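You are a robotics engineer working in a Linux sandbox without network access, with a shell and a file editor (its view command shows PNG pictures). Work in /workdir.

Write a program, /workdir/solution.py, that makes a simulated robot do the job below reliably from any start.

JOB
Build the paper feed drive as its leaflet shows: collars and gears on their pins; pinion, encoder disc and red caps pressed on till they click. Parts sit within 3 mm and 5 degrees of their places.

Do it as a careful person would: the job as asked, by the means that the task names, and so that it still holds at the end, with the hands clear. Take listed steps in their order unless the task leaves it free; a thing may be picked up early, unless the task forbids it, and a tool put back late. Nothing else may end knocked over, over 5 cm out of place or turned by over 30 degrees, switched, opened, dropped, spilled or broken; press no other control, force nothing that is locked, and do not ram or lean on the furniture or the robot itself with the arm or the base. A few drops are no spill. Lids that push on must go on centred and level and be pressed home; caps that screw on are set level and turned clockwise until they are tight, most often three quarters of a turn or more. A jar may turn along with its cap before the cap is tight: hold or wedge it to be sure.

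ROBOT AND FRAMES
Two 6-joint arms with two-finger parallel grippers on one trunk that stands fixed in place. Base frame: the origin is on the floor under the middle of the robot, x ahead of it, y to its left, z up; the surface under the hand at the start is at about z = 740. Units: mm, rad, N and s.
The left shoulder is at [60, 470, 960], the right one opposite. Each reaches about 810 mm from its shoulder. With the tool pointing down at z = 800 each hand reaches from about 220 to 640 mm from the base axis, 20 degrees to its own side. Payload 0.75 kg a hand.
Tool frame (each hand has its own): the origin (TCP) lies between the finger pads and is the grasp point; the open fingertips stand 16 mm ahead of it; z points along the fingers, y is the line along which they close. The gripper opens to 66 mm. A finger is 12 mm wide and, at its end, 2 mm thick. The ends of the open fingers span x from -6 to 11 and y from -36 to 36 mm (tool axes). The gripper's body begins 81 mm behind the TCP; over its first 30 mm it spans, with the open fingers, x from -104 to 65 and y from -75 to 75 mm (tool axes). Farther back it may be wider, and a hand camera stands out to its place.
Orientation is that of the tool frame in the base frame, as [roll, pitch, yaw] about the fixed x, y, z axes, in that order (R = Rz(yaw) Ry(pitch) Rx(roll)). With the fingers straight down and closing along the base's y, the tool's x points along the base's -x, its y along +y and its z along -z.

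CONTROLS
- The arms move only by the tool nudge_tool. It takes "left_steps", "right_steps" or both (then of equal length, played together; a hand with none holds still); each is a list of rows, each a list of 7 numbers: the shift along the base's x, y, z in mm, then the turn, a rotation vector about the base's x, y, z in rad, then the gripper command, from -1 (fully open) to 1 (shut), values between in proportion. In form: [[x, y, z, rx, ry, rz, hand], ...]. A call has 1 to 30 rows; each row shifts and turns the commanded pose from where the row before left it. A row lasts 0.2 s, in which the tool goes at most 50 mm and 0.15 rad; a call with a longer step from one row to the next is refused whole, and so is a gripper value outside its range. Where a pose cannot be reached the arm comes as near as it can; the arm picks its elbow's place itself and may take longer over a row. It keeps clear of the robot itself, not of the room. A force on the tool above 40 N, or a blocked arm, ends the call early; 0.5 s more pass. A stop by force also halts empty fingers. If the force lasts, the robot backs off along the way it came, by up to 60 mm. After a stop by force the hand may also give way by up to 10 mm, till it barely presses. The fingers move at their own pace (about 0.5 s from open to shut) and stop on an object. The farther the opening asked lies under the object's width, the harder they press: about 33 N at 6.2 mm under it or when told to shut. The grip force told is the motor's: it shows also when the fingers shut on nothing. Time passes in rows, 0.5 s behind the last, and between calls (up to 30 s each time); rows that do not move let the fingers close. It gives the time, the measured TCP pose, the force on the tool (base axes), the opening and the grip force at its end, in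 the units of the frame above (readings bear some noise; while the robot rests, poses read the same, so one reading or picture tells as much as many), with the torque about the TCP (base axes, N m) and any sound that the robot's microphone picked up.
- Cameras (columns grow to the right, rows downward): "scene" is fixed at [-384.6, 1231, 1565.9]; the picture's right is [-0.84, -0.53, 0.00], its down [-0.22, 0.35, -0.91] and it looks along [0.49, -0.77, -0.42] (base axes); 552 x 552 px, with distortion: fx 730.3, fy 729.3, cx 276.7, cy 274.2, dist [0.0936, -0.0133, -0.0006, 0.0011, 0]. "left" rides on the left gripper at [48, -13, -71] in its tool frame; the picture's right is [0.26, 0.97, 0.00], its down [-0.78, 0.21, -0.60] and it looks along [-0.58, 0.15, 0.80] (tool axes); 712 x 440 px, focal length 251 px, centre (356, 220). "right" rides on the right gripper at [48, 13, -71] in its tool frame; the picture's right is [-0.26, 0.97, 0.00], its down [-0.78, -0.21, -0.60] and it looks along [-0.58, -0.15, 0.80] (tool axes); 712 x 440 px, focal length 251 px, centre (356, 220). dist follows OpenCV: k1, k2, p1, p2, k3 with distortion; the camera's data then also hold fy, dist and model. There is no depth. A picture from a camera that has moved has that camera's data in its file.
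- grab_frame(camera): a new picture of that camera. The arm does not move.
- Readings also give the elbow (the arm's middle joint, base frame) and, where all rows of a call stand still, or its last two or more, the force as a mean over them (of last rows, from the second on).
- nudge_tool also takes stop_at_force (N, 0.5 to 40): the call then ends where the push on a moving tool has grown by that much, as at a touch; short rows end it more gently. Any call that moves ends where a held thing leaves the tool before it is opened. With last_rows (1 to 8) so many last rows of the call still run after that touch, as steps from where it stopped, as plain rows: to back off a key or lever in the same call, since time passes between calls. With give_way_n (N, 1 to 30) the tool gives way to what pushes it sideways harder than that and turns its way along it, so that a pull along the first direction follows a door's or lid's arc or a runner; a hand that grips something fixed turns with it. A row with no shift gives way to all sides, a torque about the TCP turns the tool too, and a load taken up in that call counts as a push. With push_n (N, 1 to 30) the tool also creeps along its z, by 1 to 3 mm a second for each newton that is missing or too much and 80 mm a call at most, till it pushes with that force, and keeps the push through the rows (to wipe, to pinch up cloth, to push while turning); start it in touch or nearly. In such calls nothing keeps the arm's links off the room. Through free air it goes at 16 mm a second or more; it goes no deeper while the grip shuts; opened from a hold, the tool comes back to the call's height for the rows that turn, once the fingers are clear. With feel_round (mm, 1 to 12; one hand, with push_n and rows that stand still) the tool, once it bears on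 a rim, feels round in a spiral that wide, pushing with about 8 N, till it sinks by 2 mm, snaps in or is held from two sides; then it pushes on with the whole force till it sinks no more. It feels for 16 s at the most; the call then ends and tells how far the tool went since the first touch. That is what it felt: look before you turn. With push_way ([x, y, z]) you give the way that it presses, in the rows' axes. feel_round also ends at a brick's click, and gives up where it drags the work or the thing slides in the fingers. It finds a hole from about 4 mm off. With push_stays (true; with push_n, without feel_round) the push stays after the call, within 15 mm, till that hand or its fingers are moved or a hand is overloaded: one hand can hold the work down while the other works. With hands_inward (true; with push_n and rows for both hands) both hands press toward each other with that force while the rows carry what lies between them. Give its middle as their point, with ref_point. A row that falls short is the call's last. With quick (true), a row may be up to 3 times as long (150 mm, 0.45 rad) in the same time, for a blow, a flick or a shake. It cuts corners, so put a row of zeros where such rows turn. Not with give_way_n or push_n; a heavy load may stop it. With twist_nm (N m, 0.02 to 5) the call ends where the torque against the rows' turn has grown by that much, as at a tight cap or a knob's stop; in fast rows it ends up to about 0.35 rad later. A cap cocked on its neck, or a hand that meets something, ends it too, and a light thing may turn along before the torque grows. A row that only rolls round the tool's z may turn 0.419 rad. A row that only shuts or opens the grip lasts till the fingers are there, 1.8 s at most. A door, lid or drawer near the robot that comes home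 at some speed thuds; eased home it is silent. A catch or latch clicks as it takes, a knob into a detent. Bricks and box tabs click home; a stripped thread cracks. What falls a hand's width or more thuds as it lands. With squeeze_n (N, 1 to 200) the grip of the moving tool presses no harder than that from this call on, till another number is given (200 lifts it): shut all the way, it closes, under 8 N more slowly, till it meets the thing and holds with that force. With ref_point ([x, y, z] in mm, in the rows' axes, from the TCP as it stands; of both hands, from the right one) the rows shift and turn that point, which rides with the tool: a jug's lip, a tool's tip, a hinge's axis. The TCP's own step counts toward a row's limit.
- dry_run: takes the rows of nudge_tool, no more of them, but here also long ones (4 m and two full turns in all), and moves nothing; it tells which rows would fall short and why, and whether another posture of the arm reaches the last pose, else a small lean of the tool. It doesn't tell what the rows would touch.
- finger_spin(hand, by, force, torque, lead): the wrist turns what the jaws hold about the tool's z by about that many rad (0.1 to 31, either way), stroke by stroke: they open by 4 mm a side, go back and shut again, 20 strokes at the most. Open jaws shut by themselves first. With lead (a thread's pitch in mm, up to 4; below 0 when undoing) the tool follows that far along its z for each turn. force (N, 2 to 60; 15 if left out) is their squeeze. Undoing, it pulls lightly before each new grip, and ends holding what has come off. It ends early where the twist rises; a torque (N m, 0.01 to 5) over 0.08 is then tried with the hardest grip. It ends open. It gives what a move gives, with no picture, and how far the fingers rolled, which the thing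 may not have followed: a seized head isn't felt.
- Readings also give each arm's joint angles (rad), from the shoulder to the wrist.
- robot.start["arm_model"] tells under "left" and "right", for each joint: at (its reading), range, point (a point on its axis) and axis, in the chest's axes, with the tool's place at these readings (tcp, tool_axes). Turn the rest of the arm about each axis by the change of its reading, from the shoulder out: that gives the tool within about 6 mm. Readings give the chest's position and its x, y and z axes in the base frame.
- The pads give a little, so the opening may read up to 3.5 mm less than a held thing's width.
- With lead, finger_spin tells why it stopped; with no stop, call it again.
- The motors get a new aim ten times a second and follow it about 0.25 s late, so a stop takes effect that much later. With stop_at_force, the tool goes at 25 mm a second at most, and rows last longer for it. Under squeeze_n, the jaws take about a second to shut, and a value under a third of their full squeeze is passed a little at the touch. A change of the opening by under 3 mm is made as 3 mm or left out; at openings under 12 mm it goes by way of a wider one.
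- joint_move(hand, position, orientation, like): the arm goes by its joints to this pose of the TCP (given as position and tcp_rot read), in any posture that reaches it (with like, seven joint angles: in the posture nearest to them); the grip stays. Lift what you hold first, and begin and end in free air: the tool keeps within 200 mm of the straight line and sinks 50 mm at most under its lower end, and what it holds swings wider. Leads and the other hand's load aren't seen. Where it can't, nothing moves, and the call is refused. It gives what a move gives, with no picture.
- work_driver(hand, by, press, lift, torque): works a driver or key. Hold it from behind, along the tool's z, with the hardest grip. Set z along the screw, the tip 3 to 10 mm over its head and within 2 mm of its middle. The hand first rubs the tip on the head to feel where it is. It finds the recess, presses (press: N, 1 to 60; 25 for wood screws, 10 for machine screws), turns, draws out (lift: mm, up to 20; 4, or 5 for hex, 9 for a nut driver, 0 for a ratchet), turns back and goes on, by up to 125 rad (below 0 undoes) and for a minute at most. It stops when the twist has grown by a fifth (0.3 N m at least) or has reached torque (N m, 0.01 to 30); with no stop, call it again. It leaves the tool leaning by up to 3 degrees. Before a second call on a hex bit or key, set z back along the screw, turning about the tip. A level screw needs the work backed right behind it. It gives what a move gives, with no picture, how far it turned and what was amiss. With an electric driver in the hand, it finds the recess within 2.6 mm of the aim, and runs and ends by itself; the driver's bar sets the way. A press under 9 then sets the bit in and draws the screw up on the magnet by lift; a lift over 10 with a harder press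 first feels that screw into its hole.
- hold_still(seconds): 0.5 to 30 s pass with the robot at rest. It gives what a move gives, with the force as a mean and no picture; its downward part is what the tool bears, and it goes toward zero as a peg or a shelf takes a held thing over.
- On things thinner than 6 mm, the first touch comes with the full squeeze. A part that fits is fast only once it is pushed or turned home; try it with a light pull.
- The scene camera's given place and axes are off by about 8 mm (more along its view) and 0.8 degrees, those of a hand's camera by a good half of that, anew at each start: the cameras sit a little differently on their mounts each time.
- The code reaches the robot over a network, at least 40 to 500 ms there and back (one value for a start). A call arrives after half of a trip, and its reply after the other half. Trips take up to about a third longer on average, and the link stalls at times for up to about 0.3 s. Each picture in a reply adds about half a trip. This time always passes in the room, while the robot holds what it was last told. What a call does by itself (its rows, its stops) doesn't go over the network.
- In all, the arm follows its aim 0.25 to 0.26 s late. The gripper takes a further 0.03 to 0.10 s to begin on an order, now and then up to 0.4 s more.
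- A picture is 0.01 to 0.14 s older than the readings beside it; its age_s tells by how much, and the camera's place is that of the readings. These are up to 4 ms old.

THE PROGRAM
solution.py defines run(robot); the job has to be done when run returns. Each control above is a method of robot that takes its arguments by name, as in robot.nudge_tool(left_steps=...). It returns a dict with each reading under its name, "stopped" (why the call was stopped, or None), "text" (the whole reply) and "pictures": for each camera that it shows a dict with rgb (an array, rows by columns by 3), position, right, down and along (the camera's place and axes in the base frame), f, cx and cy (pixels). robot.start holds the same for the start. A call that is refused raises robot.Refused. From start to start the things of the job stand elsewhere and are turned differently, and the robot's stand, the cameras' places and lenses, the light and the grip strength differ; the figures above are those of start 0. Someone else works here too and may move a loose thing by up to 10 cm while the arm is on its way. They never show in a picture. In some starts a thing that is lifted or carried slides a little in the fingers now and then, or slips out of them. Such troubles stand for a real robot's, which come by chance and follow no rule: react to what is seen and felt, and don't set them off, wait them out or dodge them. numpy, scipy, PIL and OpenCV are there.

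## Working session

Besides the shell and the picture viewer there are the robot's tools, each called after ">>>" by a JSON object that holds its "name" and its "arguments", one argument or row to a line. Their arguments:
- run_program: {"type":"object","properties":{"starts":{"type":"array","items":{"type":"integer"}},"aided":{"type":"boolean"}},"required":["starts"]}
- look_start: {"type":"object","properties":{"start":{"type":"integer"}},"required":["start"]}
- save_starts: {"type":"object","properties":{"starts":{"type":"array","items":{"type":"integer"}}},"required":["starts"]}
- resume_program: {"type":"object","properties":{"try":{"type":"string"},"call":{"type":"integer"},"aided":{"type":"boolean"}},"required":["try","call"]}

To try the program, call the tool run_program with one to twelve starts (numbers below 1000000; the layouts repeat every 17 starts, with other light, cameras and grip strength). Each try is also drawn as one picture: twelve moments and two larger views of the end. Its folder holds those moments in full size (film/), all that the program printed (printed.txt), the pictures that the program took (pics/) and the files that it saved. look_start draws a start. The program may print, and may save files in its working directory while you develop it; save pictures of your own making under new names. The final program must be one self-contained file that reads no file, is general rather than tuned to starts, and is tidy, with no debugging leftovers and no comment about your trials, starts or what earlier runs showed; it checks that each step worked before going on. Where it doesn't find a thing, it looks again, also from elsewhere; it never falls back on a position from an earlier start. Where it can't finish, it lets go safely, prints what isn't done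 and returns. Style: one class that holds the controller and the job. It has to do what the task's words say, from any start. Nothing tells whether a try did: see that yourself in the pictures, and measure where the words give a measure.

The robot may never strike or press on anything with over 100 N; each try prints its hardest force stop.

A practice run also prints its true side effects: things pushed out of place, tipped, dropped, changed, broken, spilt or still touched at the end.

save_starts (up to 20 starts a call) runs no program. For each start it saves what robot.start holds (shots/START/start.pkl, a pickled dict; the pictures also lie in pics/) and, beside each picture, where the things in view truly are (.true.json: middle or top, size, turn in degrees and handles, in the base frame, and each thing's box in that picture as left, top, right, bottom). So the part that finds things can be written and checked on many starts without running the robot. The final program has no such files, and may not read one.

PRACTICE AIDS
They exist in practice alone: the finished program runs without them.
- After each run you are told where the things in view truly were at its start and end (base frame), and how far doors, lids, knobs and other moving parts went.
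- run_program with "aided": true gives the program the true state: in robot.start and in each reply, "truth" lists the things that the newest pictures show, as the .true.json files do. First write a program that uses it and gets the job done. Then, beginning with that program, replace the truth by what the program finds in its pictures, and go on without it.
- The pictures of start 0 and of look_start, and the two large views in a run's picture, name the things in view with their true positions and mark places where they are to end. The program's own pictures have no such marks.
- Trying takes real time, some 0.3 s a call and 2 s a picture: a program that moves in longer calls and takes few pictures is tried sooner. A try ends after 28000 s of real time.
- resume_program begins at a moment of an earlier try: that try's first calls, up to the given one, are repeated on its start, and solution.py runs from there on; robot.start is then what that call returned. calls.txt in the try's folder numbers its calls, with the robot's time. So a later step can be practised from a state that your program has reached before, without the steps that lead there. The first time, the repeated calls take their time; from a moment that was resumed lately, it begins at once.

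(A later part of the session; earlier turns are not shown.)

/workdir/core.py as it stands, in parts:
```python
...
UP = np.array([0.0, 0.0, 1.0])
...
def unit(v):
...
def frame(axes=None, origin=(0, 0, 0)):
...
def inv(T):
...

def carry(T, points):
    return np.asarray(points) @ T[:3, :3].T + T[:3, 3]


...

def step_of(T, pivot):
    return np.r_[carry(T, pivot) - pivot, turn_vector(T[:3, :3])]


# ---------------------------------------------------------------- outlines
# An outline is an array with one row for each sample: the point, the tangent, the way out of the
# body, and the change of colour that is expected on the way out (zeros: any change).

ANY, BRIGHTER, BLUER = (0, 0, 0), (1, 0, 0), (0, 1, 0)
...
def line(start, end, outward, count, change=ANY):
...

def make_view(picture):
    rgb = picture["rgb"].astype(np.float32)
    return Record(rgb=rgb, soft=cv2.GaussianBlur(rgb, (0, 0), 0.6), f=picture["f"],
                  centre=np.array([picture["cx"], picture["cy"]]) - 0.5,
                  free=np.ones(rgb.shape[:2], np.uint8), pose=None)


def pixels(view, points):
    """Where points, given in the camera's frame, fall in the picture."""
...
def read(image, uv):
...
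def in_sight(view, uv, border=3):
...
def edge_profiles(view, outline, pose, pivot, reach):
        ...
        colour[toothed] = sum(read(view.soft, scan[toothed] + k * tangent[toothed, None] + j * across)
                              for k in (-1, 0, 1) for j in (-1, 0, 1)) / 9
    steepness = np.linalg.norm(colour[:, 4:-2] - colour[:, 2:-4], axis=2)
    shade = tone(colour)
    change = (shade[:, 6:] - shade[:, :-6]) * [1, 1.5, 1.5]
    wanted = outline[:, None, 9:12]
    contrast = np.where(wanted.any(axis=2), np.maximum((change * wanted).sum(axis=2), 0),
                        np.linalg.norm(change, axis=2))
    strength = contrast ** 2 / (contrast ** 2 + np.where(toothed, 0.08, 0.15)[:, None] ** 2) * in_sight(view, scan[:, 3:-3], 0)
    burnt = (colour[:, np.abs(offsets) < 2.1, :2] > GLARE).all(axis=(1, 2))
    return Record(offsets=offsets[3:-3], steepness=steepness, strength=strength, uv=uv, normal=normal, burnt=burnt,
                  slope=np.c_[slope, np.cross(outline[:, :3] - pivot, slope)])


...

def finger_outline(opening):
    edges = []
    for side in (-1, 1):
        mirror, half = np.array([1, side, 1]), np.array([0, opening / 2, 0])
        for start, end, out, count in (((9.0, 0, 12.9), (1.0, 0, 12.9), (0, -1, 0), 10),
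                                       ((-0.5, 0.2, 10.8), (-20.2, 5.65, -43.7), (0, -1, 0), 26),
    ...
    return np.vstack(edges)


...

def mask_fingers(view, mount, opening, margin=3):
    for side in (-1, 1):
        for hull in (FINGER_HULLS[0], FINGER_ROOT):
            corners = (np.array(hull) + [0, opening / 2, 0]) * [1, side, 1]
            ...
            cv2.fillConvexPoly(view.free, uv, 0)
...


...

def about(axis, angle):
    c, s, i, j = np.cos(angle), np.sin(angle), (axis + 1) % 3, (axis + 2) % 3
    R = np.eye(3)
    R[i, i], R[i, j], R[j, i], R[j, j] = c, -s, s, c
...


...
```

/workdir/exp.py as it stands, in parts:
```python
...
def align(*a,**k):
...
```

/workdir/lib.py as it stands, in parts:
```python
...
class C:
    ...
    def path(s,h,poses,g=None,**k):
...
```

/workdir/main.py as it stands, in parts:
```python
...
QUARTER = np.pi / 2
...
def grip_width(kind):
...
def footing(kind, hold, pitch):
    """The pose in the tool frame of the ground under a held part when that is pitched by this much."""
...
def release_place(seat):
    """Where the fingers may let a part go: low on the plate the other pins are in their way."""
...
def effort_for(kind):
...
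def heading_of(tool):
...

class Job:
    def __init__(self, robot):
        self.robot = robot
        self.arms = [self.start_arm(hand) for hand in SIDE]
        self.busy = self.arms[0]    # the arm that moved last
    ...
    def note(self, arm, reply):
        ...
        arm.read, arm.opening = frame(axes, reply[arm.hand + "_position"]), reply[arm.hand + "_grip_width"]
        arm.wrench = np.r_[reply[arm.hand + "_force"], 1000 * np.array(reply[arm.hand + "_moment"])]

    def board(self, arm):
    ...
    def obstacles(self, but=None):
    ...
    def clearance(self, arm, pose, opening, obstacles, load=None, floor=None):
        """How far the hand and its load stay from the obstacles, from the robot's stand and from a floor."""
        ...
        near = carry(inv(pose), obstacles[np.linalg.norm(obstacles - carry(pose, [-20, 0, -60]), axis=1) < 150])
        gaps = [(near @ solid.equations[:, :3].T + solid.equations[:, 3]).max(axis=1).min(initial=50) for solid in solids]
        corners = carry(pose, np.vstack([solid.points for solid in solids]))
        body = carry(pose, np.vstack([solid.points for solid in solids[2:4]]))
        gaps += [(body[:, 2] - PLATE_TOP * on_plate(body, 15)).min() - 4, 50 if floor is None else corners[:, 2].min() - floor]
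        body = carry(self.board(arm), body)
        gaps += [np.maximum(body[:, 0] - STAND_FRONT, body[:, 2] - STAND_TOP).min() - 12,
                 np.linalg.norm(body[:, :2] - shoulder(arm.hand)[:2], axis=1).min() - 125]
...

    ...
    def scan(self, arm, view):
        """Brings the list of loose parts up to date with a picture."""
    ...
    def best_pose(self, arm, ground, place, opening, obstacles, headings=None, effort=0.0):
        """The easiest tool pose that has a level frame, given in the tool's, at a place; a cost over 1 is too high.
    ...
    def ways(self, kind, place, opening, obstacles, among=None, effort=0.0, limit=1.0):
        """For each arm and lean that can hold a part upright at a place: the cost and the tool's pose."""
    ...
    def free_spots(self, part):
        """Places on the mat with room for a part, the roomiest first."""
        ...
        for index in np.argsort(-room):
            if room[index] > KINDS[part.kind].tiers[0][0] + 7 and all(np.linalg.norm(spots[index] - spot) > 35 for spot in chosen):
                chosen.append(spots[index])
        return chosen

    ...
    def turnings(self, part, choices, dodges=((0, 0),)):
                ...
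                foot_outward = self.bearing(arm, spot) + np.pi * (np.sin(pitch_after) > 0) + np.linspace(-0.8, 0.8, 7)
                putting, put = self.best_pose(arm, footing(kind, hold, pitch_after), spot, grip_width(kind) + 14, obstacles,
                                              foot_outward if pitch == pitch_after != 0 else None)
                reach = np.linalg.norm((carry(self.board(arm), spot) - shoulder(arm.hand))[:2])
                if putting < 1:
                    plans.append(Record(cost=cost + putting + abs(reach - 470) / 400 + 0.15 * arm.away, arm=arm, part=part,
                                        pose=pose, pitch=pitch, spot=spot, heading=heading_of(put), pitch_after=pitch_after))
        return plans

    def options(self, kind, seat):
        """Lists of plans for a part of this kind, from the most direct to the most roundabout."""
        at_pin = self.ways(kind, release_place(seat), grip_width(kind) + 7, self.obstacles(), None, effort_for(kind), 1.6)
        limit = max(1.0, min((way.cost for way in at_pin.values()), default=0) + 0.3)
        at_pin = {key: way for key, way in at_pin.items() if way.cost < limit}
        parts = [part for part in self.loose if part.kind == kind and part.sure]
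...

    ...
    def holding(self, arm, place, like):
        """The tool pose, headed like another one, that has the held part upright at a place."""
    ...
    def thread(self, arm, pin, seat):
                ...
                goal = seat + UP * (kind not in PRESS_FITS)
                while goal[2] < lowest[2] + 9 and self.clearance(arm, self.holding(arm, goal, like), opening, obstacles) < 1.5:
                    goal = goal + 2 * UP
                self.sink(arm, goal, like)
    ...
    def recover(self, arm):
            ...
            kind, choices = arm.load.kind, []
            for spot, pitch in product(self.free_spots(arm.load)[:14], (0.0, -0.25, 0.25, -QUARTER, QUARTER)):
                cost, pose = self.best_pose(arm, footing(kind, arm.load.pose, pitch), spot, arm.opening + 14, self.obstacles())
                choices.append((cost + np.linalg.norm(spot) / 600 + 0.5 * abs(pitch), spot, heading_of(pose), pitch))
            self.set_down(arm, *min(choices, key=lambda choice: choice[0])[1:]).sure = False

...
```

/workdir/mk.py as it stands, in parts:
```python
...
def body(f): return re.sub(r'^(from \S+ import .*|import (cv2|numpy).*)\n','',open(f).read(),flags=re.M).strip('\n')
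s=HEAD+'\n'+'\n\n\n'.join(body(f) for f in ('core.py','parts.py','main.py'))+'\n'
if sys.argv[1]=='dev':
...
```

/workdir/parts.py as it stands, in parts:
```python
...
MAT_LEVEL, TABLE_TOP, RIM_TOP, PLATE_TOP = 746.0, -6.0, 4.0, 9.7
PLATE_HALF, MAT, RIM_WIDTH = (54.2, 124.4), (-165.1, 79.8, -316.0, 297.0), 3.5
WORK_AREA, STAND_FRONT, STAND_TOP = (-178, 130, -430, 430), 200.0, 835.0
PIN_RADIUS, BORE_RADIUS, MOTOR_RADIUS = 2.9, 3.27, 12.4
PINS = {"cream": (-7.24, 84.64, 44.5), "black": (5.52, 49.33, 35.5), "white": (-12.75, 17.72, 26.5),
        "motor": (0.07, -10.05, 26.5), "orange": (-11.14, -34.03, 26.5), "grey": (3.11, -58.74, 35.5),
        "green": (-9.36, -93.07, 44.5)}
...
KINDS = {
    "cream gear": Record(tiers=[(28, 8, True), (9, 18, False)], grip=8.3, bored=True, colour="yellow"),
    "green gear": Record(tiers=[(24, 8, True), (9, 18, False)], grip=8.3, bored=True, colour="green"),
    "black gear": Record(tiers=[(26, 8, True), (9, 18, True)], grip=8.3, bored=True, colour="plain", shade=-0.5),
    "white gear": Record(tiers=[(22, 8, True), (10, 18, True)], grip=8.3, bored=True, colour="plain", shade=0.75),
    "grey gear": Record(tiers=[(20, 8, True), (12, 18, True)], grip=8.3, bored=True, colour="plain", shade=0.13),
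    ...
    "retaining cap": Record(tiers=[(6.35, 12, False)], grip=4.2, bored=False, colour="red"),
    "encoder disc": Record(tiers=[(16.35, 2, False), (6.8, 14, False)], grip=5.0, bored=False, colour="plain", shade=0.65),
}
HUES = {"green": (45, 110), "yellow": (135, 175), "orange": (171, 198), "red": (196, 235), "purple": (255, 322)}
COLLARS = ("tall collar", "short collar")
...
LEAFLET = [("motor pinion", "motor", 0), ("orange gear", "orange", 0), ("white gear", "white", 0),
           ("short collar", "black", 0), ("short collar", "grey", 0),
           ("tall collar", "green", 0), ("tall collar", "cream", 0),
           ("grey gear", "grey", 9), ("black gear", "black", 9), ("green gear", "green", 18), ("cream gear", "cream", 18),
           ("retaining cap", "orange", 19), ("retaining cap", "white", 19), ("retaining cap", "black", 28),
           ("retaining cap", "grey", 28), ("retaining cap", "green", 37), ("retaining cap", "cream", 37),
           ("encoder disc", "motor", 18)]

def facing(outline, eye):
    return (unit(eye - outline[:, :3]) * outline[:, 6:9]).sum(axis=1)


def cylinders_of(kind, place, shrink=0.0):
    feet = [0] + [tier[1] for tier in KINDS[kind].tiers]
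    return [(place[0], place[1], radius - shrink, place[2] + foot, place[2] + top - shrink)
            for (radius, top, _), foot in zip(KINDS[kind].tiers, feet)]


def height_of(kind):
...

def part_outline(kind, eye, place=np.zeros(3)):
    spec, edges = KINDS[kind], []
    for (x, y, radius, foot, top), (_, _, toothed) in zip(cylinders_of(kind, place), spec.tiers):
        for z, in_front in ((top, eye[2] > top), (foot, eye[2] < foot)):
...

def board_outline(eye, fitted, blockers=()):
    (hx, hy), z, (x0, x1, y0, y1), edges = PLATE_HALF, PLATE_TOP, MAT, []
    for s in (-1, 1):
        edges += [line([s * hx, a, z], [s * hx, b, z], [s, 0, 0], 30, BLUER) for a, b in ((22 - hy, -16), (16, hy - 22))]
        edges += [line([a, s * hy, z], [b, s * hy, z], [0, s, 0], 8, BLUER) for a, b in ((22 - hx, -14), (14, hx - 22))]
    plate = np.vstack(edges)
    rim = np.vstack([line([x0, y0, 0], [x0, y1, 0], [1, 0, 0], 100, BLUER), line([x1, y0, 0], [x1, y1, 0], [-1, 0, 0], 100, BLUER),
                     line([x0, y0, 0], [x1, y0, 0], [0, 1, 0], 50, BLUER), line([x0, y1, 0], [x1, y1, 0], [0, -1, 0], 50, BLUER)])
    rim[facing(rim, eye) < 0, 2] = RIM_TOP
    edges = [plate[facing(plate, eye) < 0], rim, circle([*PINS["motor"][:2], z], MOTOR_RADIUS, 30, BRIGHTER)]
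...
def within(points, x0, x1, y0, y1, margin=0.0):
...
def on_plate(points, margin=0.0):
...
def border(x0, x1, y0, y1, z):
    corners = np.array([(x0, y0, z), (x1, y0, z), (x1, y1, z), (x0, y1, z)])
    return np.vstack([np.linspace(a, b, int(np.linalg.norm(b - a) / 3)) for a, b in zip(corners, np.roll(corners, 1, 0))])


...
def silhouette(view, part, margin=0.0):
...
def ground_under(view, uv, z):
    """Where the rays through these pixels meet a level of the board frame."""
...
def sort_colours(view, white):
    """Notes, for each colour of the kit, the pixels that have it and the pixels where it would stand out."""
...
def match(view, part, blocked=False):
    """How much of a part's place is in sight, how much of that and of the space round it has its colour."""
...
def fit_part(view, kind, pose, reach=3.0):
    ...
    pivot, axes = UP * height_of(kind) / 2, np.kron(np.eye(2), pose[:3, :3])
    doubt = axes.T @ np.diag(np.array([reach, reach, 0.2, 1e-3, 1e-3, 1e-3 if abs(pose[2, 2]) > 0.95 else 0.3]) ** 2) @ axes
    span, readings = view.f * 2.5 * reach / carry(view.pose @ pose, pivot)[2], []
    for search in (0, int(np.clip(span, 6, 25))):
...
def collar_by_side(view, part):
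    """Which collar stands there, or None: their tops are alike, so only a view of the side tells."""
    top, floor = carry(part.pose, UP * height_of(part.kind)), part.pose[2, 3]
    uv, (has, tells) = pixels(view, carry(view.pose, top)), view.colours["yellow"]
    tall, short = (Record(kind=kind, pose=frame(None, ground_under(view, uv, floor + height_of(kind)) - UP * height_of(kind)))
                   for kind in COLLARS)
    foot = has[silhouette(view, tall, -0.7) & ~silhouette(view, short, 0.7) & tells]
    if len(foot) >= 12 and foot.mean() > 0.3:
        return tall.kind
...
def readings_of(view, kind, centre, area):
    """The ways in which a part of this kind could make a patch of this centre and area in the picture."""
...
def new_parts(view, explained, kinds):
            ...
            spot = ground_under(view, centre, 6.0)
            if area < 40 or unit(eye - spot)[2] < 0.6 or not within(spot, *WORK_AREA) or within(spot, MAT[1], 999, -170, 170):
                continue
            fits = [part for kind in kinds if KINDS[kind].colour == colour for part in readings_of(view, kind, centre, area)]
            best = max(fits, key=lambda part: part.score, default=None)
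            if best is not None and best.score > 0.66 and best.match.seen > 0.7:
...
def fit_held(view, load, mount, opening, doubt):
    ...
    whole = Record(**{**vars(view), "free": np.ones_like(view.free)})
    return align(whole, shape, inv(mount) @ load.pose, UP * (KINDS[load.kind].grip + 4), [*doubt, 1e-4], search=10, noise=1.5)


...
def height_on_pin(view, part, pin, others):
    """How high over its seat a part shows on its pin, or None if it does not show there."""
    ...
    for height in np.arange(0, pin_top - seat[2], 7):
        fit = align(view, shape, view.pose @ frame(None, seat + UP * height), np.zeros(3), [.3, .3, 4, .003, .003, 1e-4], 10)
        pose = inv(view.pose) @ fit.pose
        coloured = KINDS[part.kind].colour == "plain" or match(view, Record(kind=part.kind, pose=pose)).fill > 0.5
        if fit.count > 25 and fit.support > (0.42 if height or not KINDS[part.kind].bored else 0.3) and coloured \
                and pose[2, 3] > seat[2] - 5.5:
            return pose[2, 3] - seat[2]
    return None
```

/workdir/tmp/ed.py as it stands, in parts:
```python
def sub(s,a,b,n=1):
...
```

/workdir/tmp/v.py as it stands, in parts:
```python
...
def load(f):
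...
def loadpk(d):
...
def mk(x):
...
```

```bash
cd /workdir && python3 - <<'E'
import sys; sys.path.insert(0,'tmp')
from ed import *
s=open('core.py').read()
s=sub(s,'''    strength = contrast ** 2 / (contrast ** 2 + np.where(toothed, 0.08, 0.15)[:, None] ** 2) * in_sight(view, scan[:, 3:-3], 0)
''','''    faint = np.where(toothed, 0.08, 0.15)[:, None]
    strength = contrast ** 2 / (contrast ** 2 + faint ** 2) * in_sight(view, scan[:, 3:-3], 0)
''')
s=sub(s,'''# An outline is an array with one row for each sample: the point, the tangent, the way out of the
# body, and the change of colour that is expected on the way out (zeros: any change).''','''# An outline is an array with one row for each sample: the point, the tangent, the way out of the body,
# the change of colour that is expected on the way out (zeros: any change), and whether the edge is toothed.''')
s=sub(s,'''def carry(T, points):
''','''def carry(T, points):
    """Points given in the frame T, in the frame that T is given in."""
''')
s=sub(s,'''def step_of(T, pivot):
''','''def step_of(T, pivot):
    """A motion as a shift of the pivot and a rotation vector."""
''')
s=sub(s,'''def make_view(picture):
''','''def make_view(picture):
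    """A picture with its lens, the pixels that the fingers leave free, and later the board's pose before it."""
''')
s=sub(s,'''def finger_outline(opening):
''','''def finger_outline(opening):
    """The edges of the fingers that the hand's own camera sees."""
''')
s=sub(s,'''def mask_fingers(view, mount, opening, margin=3):
''','''def mask_fingers(view, mount, opening, margin=3):
    """Marks the pixels that the fingers take up as not free."""
''')
s=sub(s,'''def about(axis, angle):
''','''def about(axis, angle):
    """The rotation about the x, y or z axis (0, 1, 2)."""
''')
open('core.py','w').write(s)

s=open('parts.py').read()
s=sub(s,'''grip=5.0, bored=False, colour="plain", shade=0.65),''','''grip=5.0, bored=False, colour="plain",
                           shade=0.65),''')
s=sub(s,'''           ("grey gear", "grey", 9), ("black gear", "black", 9), ("green gear", "green", 18), ("cream gear", "cream", 18),
''','''           ("grey gear", "grey", 9), ("black gear", "black", 9),
           ("green gear", "green", 18), ("cream gear", "cream", 18),
''')
s=sub(s,'''def board_outline(eye, fitted, blockers=()):
''','''def board_outline(eye, fitted, blockers=()):
    """The edges of mat, plate, pins and fitted parts as the eye sees them past some blocking cylinders."""
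''')
s=sub(s,'''        edges += [line([s * hx, a, z], [s * hx, b, z], [s, 0, 0], 30, BLUER) for a, b in ((22 - hy, -16), (16, hy - 22))]
        edges += [line([a, s * hy, z], [b, s * hy, z], [0, s, 0], 8, BLUER) for a, b in ((22 - hx, -14), (14, hx - 22))]
''','''        for a, b in ((22 - hy, -16), (16, hy - 22)):
            edges.append(line([s * hx, a, z], [s * hx, b, z], [s, 0, 0], 30, BLUER))
        for a, b in ((22 - hx, -14), (14, hx - 22)):
            edges.append(line([a, s * hy, z], [b, s * hy, z], [0, s, 0], 8, BLUER))
''')
s=sub(s,'''    rim = np.vstack([line([x0, y0, 0], [x0, y1, 0], [1, 0, 0], 100, BLUER), line([x1, y0, 0], [x1, y1, 0], [-1, 0, 0], 100, BLUER),
                     line([x0, y0, 0], [x1, y0, 0], [0, 1, 0], 50, BLUER), line([x0, y1, 0], [x1, y1, 0], [0, -1, 0], 50, BLUER)])
''','''    rim = np.vstack([line([x, y0, 0], [x, y1, 0], [s, 0, 0], 100, BLUER) for x, s in ((x0, 1), (x1, -1))]
                    + [line([x0, y, 0], [x1, y, 0], [0, s, 0], 50, BLUER) for y, s in ((y0, 1), (y1, -1))])
''')
s=sub(s,'''    return np.vstack([np.linspace(a, b, int(np.linalg.norm(b - a) / 3)) for a, b in zip(corners, np.roll(corners, 1, 0))])
''','''    sides = zip(corners, np.roll(corners, 1, 0))
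    return np.vstack([np.linspace(a, b, int(np.linalg.norm(b - a) / 3)) for a, b in sides])
''')
s=sub(s,'''    doubt = axes.T @ np.diag(np.array([reach, reach, 0.2, 1e-3, 1e-3, 1e-3 if abs(pose[2, 2]) > 0.95 else 0.3]) ** 2) @ axes
''','''    swivel = 1e-3 if abs(pose[2, 2]) > 0.95 else 0.3
    doubt = axes.T @ np.diag(np.array([reach, reach, 0.2, 1e-3, 1e-3, swivel]) ** 2) @ axes
''')
s=sub(s,'''    top, floor = carry(part.pose, UP * height_of(part.kind)), part.pose[2, 3]
    uv, (has, tells) = pixels(view, carry(view.pose, top)), view.colours["yellow"]
    tall, short = (Record(kind=kind, pose=frame(None, ground_under(view, uv, floor + height_of(kind)) - UP * height_of(kind)))
                   for kind in COLLARS)
    foot = has[silhouette(view, tall, -0.7) & ~silhouette(view, short, 0.7) & tells]
''','''    top, floor = carry(part.pose, UP * height_of(part.kind)), part.pose[2, 3]
    uv, (has, tells) = pixels(view, carry(view.pose, top)), view.colours["yellow"]
    tall, short = (Record(kind=kind, pose=frame(None, [*ground_under(view, uv, floor + height_of(kind))[:2], floor]))
                   for kind in COLLARS)
    foot = has[silhouette(view, tall, -0.7) & ~silhouette(view, short, 0.7) & tells]
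''')
s=sub(s,'''            if area < 40 or unit(eye - spot)[2] < 0.6 or not within(spot, *WORK_AREA) or within(spot, MAT[1], 999, -170, 170):
                continue
            fits = [part for kind in kinds if KINDS[kind].colour == colour for part in readings_of(view, kind, centre, area)]
''','''            if area < 40 or unit(eye - spot)[2] < 0.6 or not within(spot, *WORK_AREA) or within(spot, *LEAFLET_AREA):
                continue
            fits = [part for kind in kinds if KINDS[kind].colour == colour
                    for part in readings_of(view, kind, centre, area)]
''')
s=sub(s,'''WORK_AREA, STAND_FRONT, STAND_TOP = (-178, 130, -430, 430), 200.0, 835.0
''','''WORK_AREA, LEAFLET_AREA = (-178, 130, -430, 430), (MAT[1], 999, -170, 170)
STAND_FRONT, STAND_TOP = 200.0, 835.0
''')
s=sub(s,'''    return align(whole, shape, inv(mount) @ load.pose, UP * (KINDS[load.kind].grip + 4), [*doubt, 1e-4], search=10, noise=1.5)
''','''    pivot = UP * (KINDS[load.kind].grip + 4)
    return align(whole, shape, inv(mount) @ load.pose, pivot, [*doubt, 1e-4], search=10, noise=1.5)
''')
s=sub(s,'''        fit = align(view, shape, view.pose @ frame(None, seat + UP * height), np.zeros(3), [.3, .3, 4, .003, .003, 1e-4], 10)
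        pose = inv(view.pose) @ fit.pose
        coloured = KINDS[part.kind].colour == "plain" or match(view, Record(kind=part.kind, pose=pose)).fill > 0.5
        if fit.count > 25 and fit.support > (0.42 if height or not KINDS[part.kind].bored else 0.3) and coloured \\
                and pose[2, 3] > seat[2] - 5.5:
            return pose[2, 3] - seat[2]
''','''        expected = view.pose @ frame(None, seat + UP * height)
        fit = align(view, shape, expected, np.zeros(3), [.3, .3, 4, .003, .003, 1e-4], search=10)
        seen = Record(kind=part.kind, pose=inv(view.pose) @ fit.pose)
        if KINDS[part.kind].colour == "plain":
            shows = fit.support > 0.42
        else:
            shows = fit.support > (0.42 if height else 0.3) and match(view, seen).fill > 0.5
        if shows and fit.count > 25 and seen.pose[2, 3] > seat[2] - 5.5:
            return seen.pose[2, 3] - seat[2]
''')
s=sub(s,'''def facing(outline, eye):
''','''def facing(outline, eye):
    """How far each sample's outward side is turned to the eye, from -1 to 1."""
''')
s=sub(s,'''def cylinders_of(kind, place, shrink=0.0):
''','''def cylinders_of(kind, place, shrink=0.0):
    """The tiers of a standing part as cylinders (x, y, radius, foot, top)."""
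''')
s=sub(s,'''def part_outline(kind, eye, place=np.zeros(3)):
''','''def part_outline(kind, eye, place=np.zeros(3)):
    """The edges of a standing part as the eye sees them."""
''')
open('parts.py','w').write(s)

s=open('main.py').read()
s=sub(s,'''        gaps = [(near @ solid.equations[:, :3].T + solid.equations[:, 3]).max(axis=1).min(initial=50) for solid in solids]
''','''        gaps = [(near @ solid.equations[:, :3].T + solid.equations[:, 3]).max(axis=1).min(initial=50)
                for solid in solids]
''')
s=sub(s,'''        gaps += [(body[:, 2] - PLATE_TOP * on_plate(body, 15)).min() - 4, 50 if floor is None else corners[:, 2].min() - floor]
''','''        gaps += [(body[:, 2] - PLATE_TOP * on_plate(body, 15)).min() - 4,
                 50 if floor is None else corners[:, 2].min() - floor]
''')
s=sub(s,'''            if room[index] > KINDS[part.kind].tiers[0][0] + 7 and all(np.linalg.norm(spots[index] - spot) > 35 for spot in chosen):
''','''            apart = all(np.linalg.norm(spots[index] - spot) > 35 for spot in chosen)
            if apart and room[index] > KINDS[part.kind].tiers[0][0] + 7:
''')
s=sub(s,'''                putting, put = self.best_pose(arm, footing(kind, hold, pitch_after), spot, grip_width(kind) + 14, obstacles,
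                                              foot_outward if pitch == pitch_after != 0 else None)
''','''                putting, put = self.best_pose(arm, footing(kind, hold, pitch_after), spot, grip_width(kind) + 14,
                                              obstacles, foot_outward if pitch == pitch_after != 0 else None)
''')
s=sub(s,'''                    plans.append(Record(cost=cost + putting + abs(reach - 470) / 400 + 0.15 * arm.away, arm=arm, part=part,
                                        pose=pose, pitch=pitch, spot=spot, heading=heading_of(put), pitch_after=pitch_after))
''','''                    plans.append(Record(cost=cost + putting + abs(reach - 470) / 400 + 0.15 * arm.away,
                                        arm=arm, part=part, pose=pose, pitch=pitch,
                                        spot=spot, heading=heading_of(put), pitch_after=pitch_after))
''')
s=sub(s,'''        at_pin = self.ways(kind, release_place(seat), grip_width(kind) + 7, self.obstacles(), None, effort_for(kind), 1.6)
''','''        at_pin = self.ways(kind, release_place(seat), grip_width(kind) + 7, self.obstacles(),
                           effort=effort_for(kind), limit=1.6)
''')
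s=sub(s,'''                while goal[2] < lowest[2] + 9 and self.clearance(arm, self.holding(arm, goal, like), opening, obstacles) < 1.5:
''','''                while (goal[2] < lowest[2] + 9
                       and self.clearance(arm, self.holding(arm, goal, like), opening, obstacles) < 1.5):
''')
s=sub(s,'''            for spot, pitch in product(self.free_spots(arm.load)[:14], (0.0, -0.25, 0.25, -QUARTER, QUARTER)):
                cost, pose = self.best_pose(arm, footing(kind, arm.load.pose, pitch), spot, arm.opening + 14, self.obstacles())
''','''            for spot, pitch in product(self.free_spots(arm.load)[:14], (0.0, -0.25, 0.25, -QUARTER, QUARTER)):
                ground = footing(kind, arm.load.pose, pitch)
                cost, pose = self.best_pose(arm, ground, spot, arm.opening + 14, self.obstacles())
''')
s=sub(s,'''class Job:
''','''class Job:
    """Controls both arms and does the job. Poses are in the board frame, except an arm's "read" and "aim"."""

''')
s=sub(s,'''        arm.wrench = np.r_[reply[arm.hand + "_force"], 1000 * np.array(reply[arm.hand + "_moment"])]
''','')
open('main.py','w').write(s)
E
grep -n "wrench" main.py exp.py; grep -n '.\{121,\}' core.py parts.py main.py; python3 mk.py final && python3 tmp/smoke.py; python3 -m pyflakes solution.py 2>&1 | head; python3 mk.py dev && python3 tmp/smoke.py; wc -l solution.py
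cat > tmp/s10.py <<'E'
import sys; sys.path.insert(0,'/workdir/tmp')
from v import *
R=pickle.load(open('tmp/s2.pkl','rb')); out=[]; cache={}
for d,n,kind,t,res,f in R:
    if d not in cache: cache={d:loadpk(d)}
    x=cache[d][n]; v=mk(x); sort_colours(v,x['white']); i=len(x['fitted'])-t; _,pin,lv=LEAFLET[i]; place=np.array([*PINS[pin][:2],PLATE_TOP+lv])
    h=height_on_pin(v,Record(kind=kind,pose=frame(None,place)),pin,[Record(kind=k,pose=p) for k,p in x['fitted'][:i]])
    out.append((kind,t,h))
for k in KINDS:
    for t in (1,0):
        a=[r[2] for r in out if r[0]==k and r[1]==t]; b=[h for h in a if h is not None]
        print(k,t,len(a),'None',len(a)-len(b),np.percentile(b,[0,50,100]) if b else '')
E
python3 tmp/s10.py
```

```text
UNDEFINED lean in top
UNDEFINED pitch in top
the plate was not found
smoke ok
python3.13: No module named pyflakes
UNDEFINED lean in top
UNDEFINED pitch in top
t=0 the plate was not found
smoke ok
1706 solution.py
cream gear 1 19 None 0 [-0.84 -0.06  1.18]
cream gear 0 19 None 19 
green gear 1 19 None 0 [-0.67 -0.2   0.91]
green gear 0 19 None 19 
black gear 1 19 None 0 [-1.33 -0.28  0.4 ]
black gear 0 20 None 20 
white gear 1 23 None 0 [-0.73  0.33  1.5 ]
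white gear 0 23 None 23 
grey gear 1 20 None 0 [-1.04  0.06  0.83]
grey gear 0 20 None 20 
orange gear 1 23 None 0 [-2.72 -1.16 -0.25]
orange gear 0 37 None 37 
motor pinion 1 37 None 0 [-0.77  0.5   2.09]
motor pinion 0 0 None 0 
tall collar 1 42 None 0 [-1.36 -0.02  2.12]
tall collar 0 44 None 44 
short collar 1 44 None 0 [-1.32  0.05  1.8 ]
short collar 0 45 None 45 
retaining cap 1 114 None 0 [-0.92 -0.01  1.12]
retaining cap 0 115 None 115 
encoder disc 1 33 None 0 [-0.25  0.48  2.08]
encoder disc 0 18 None 18 
```

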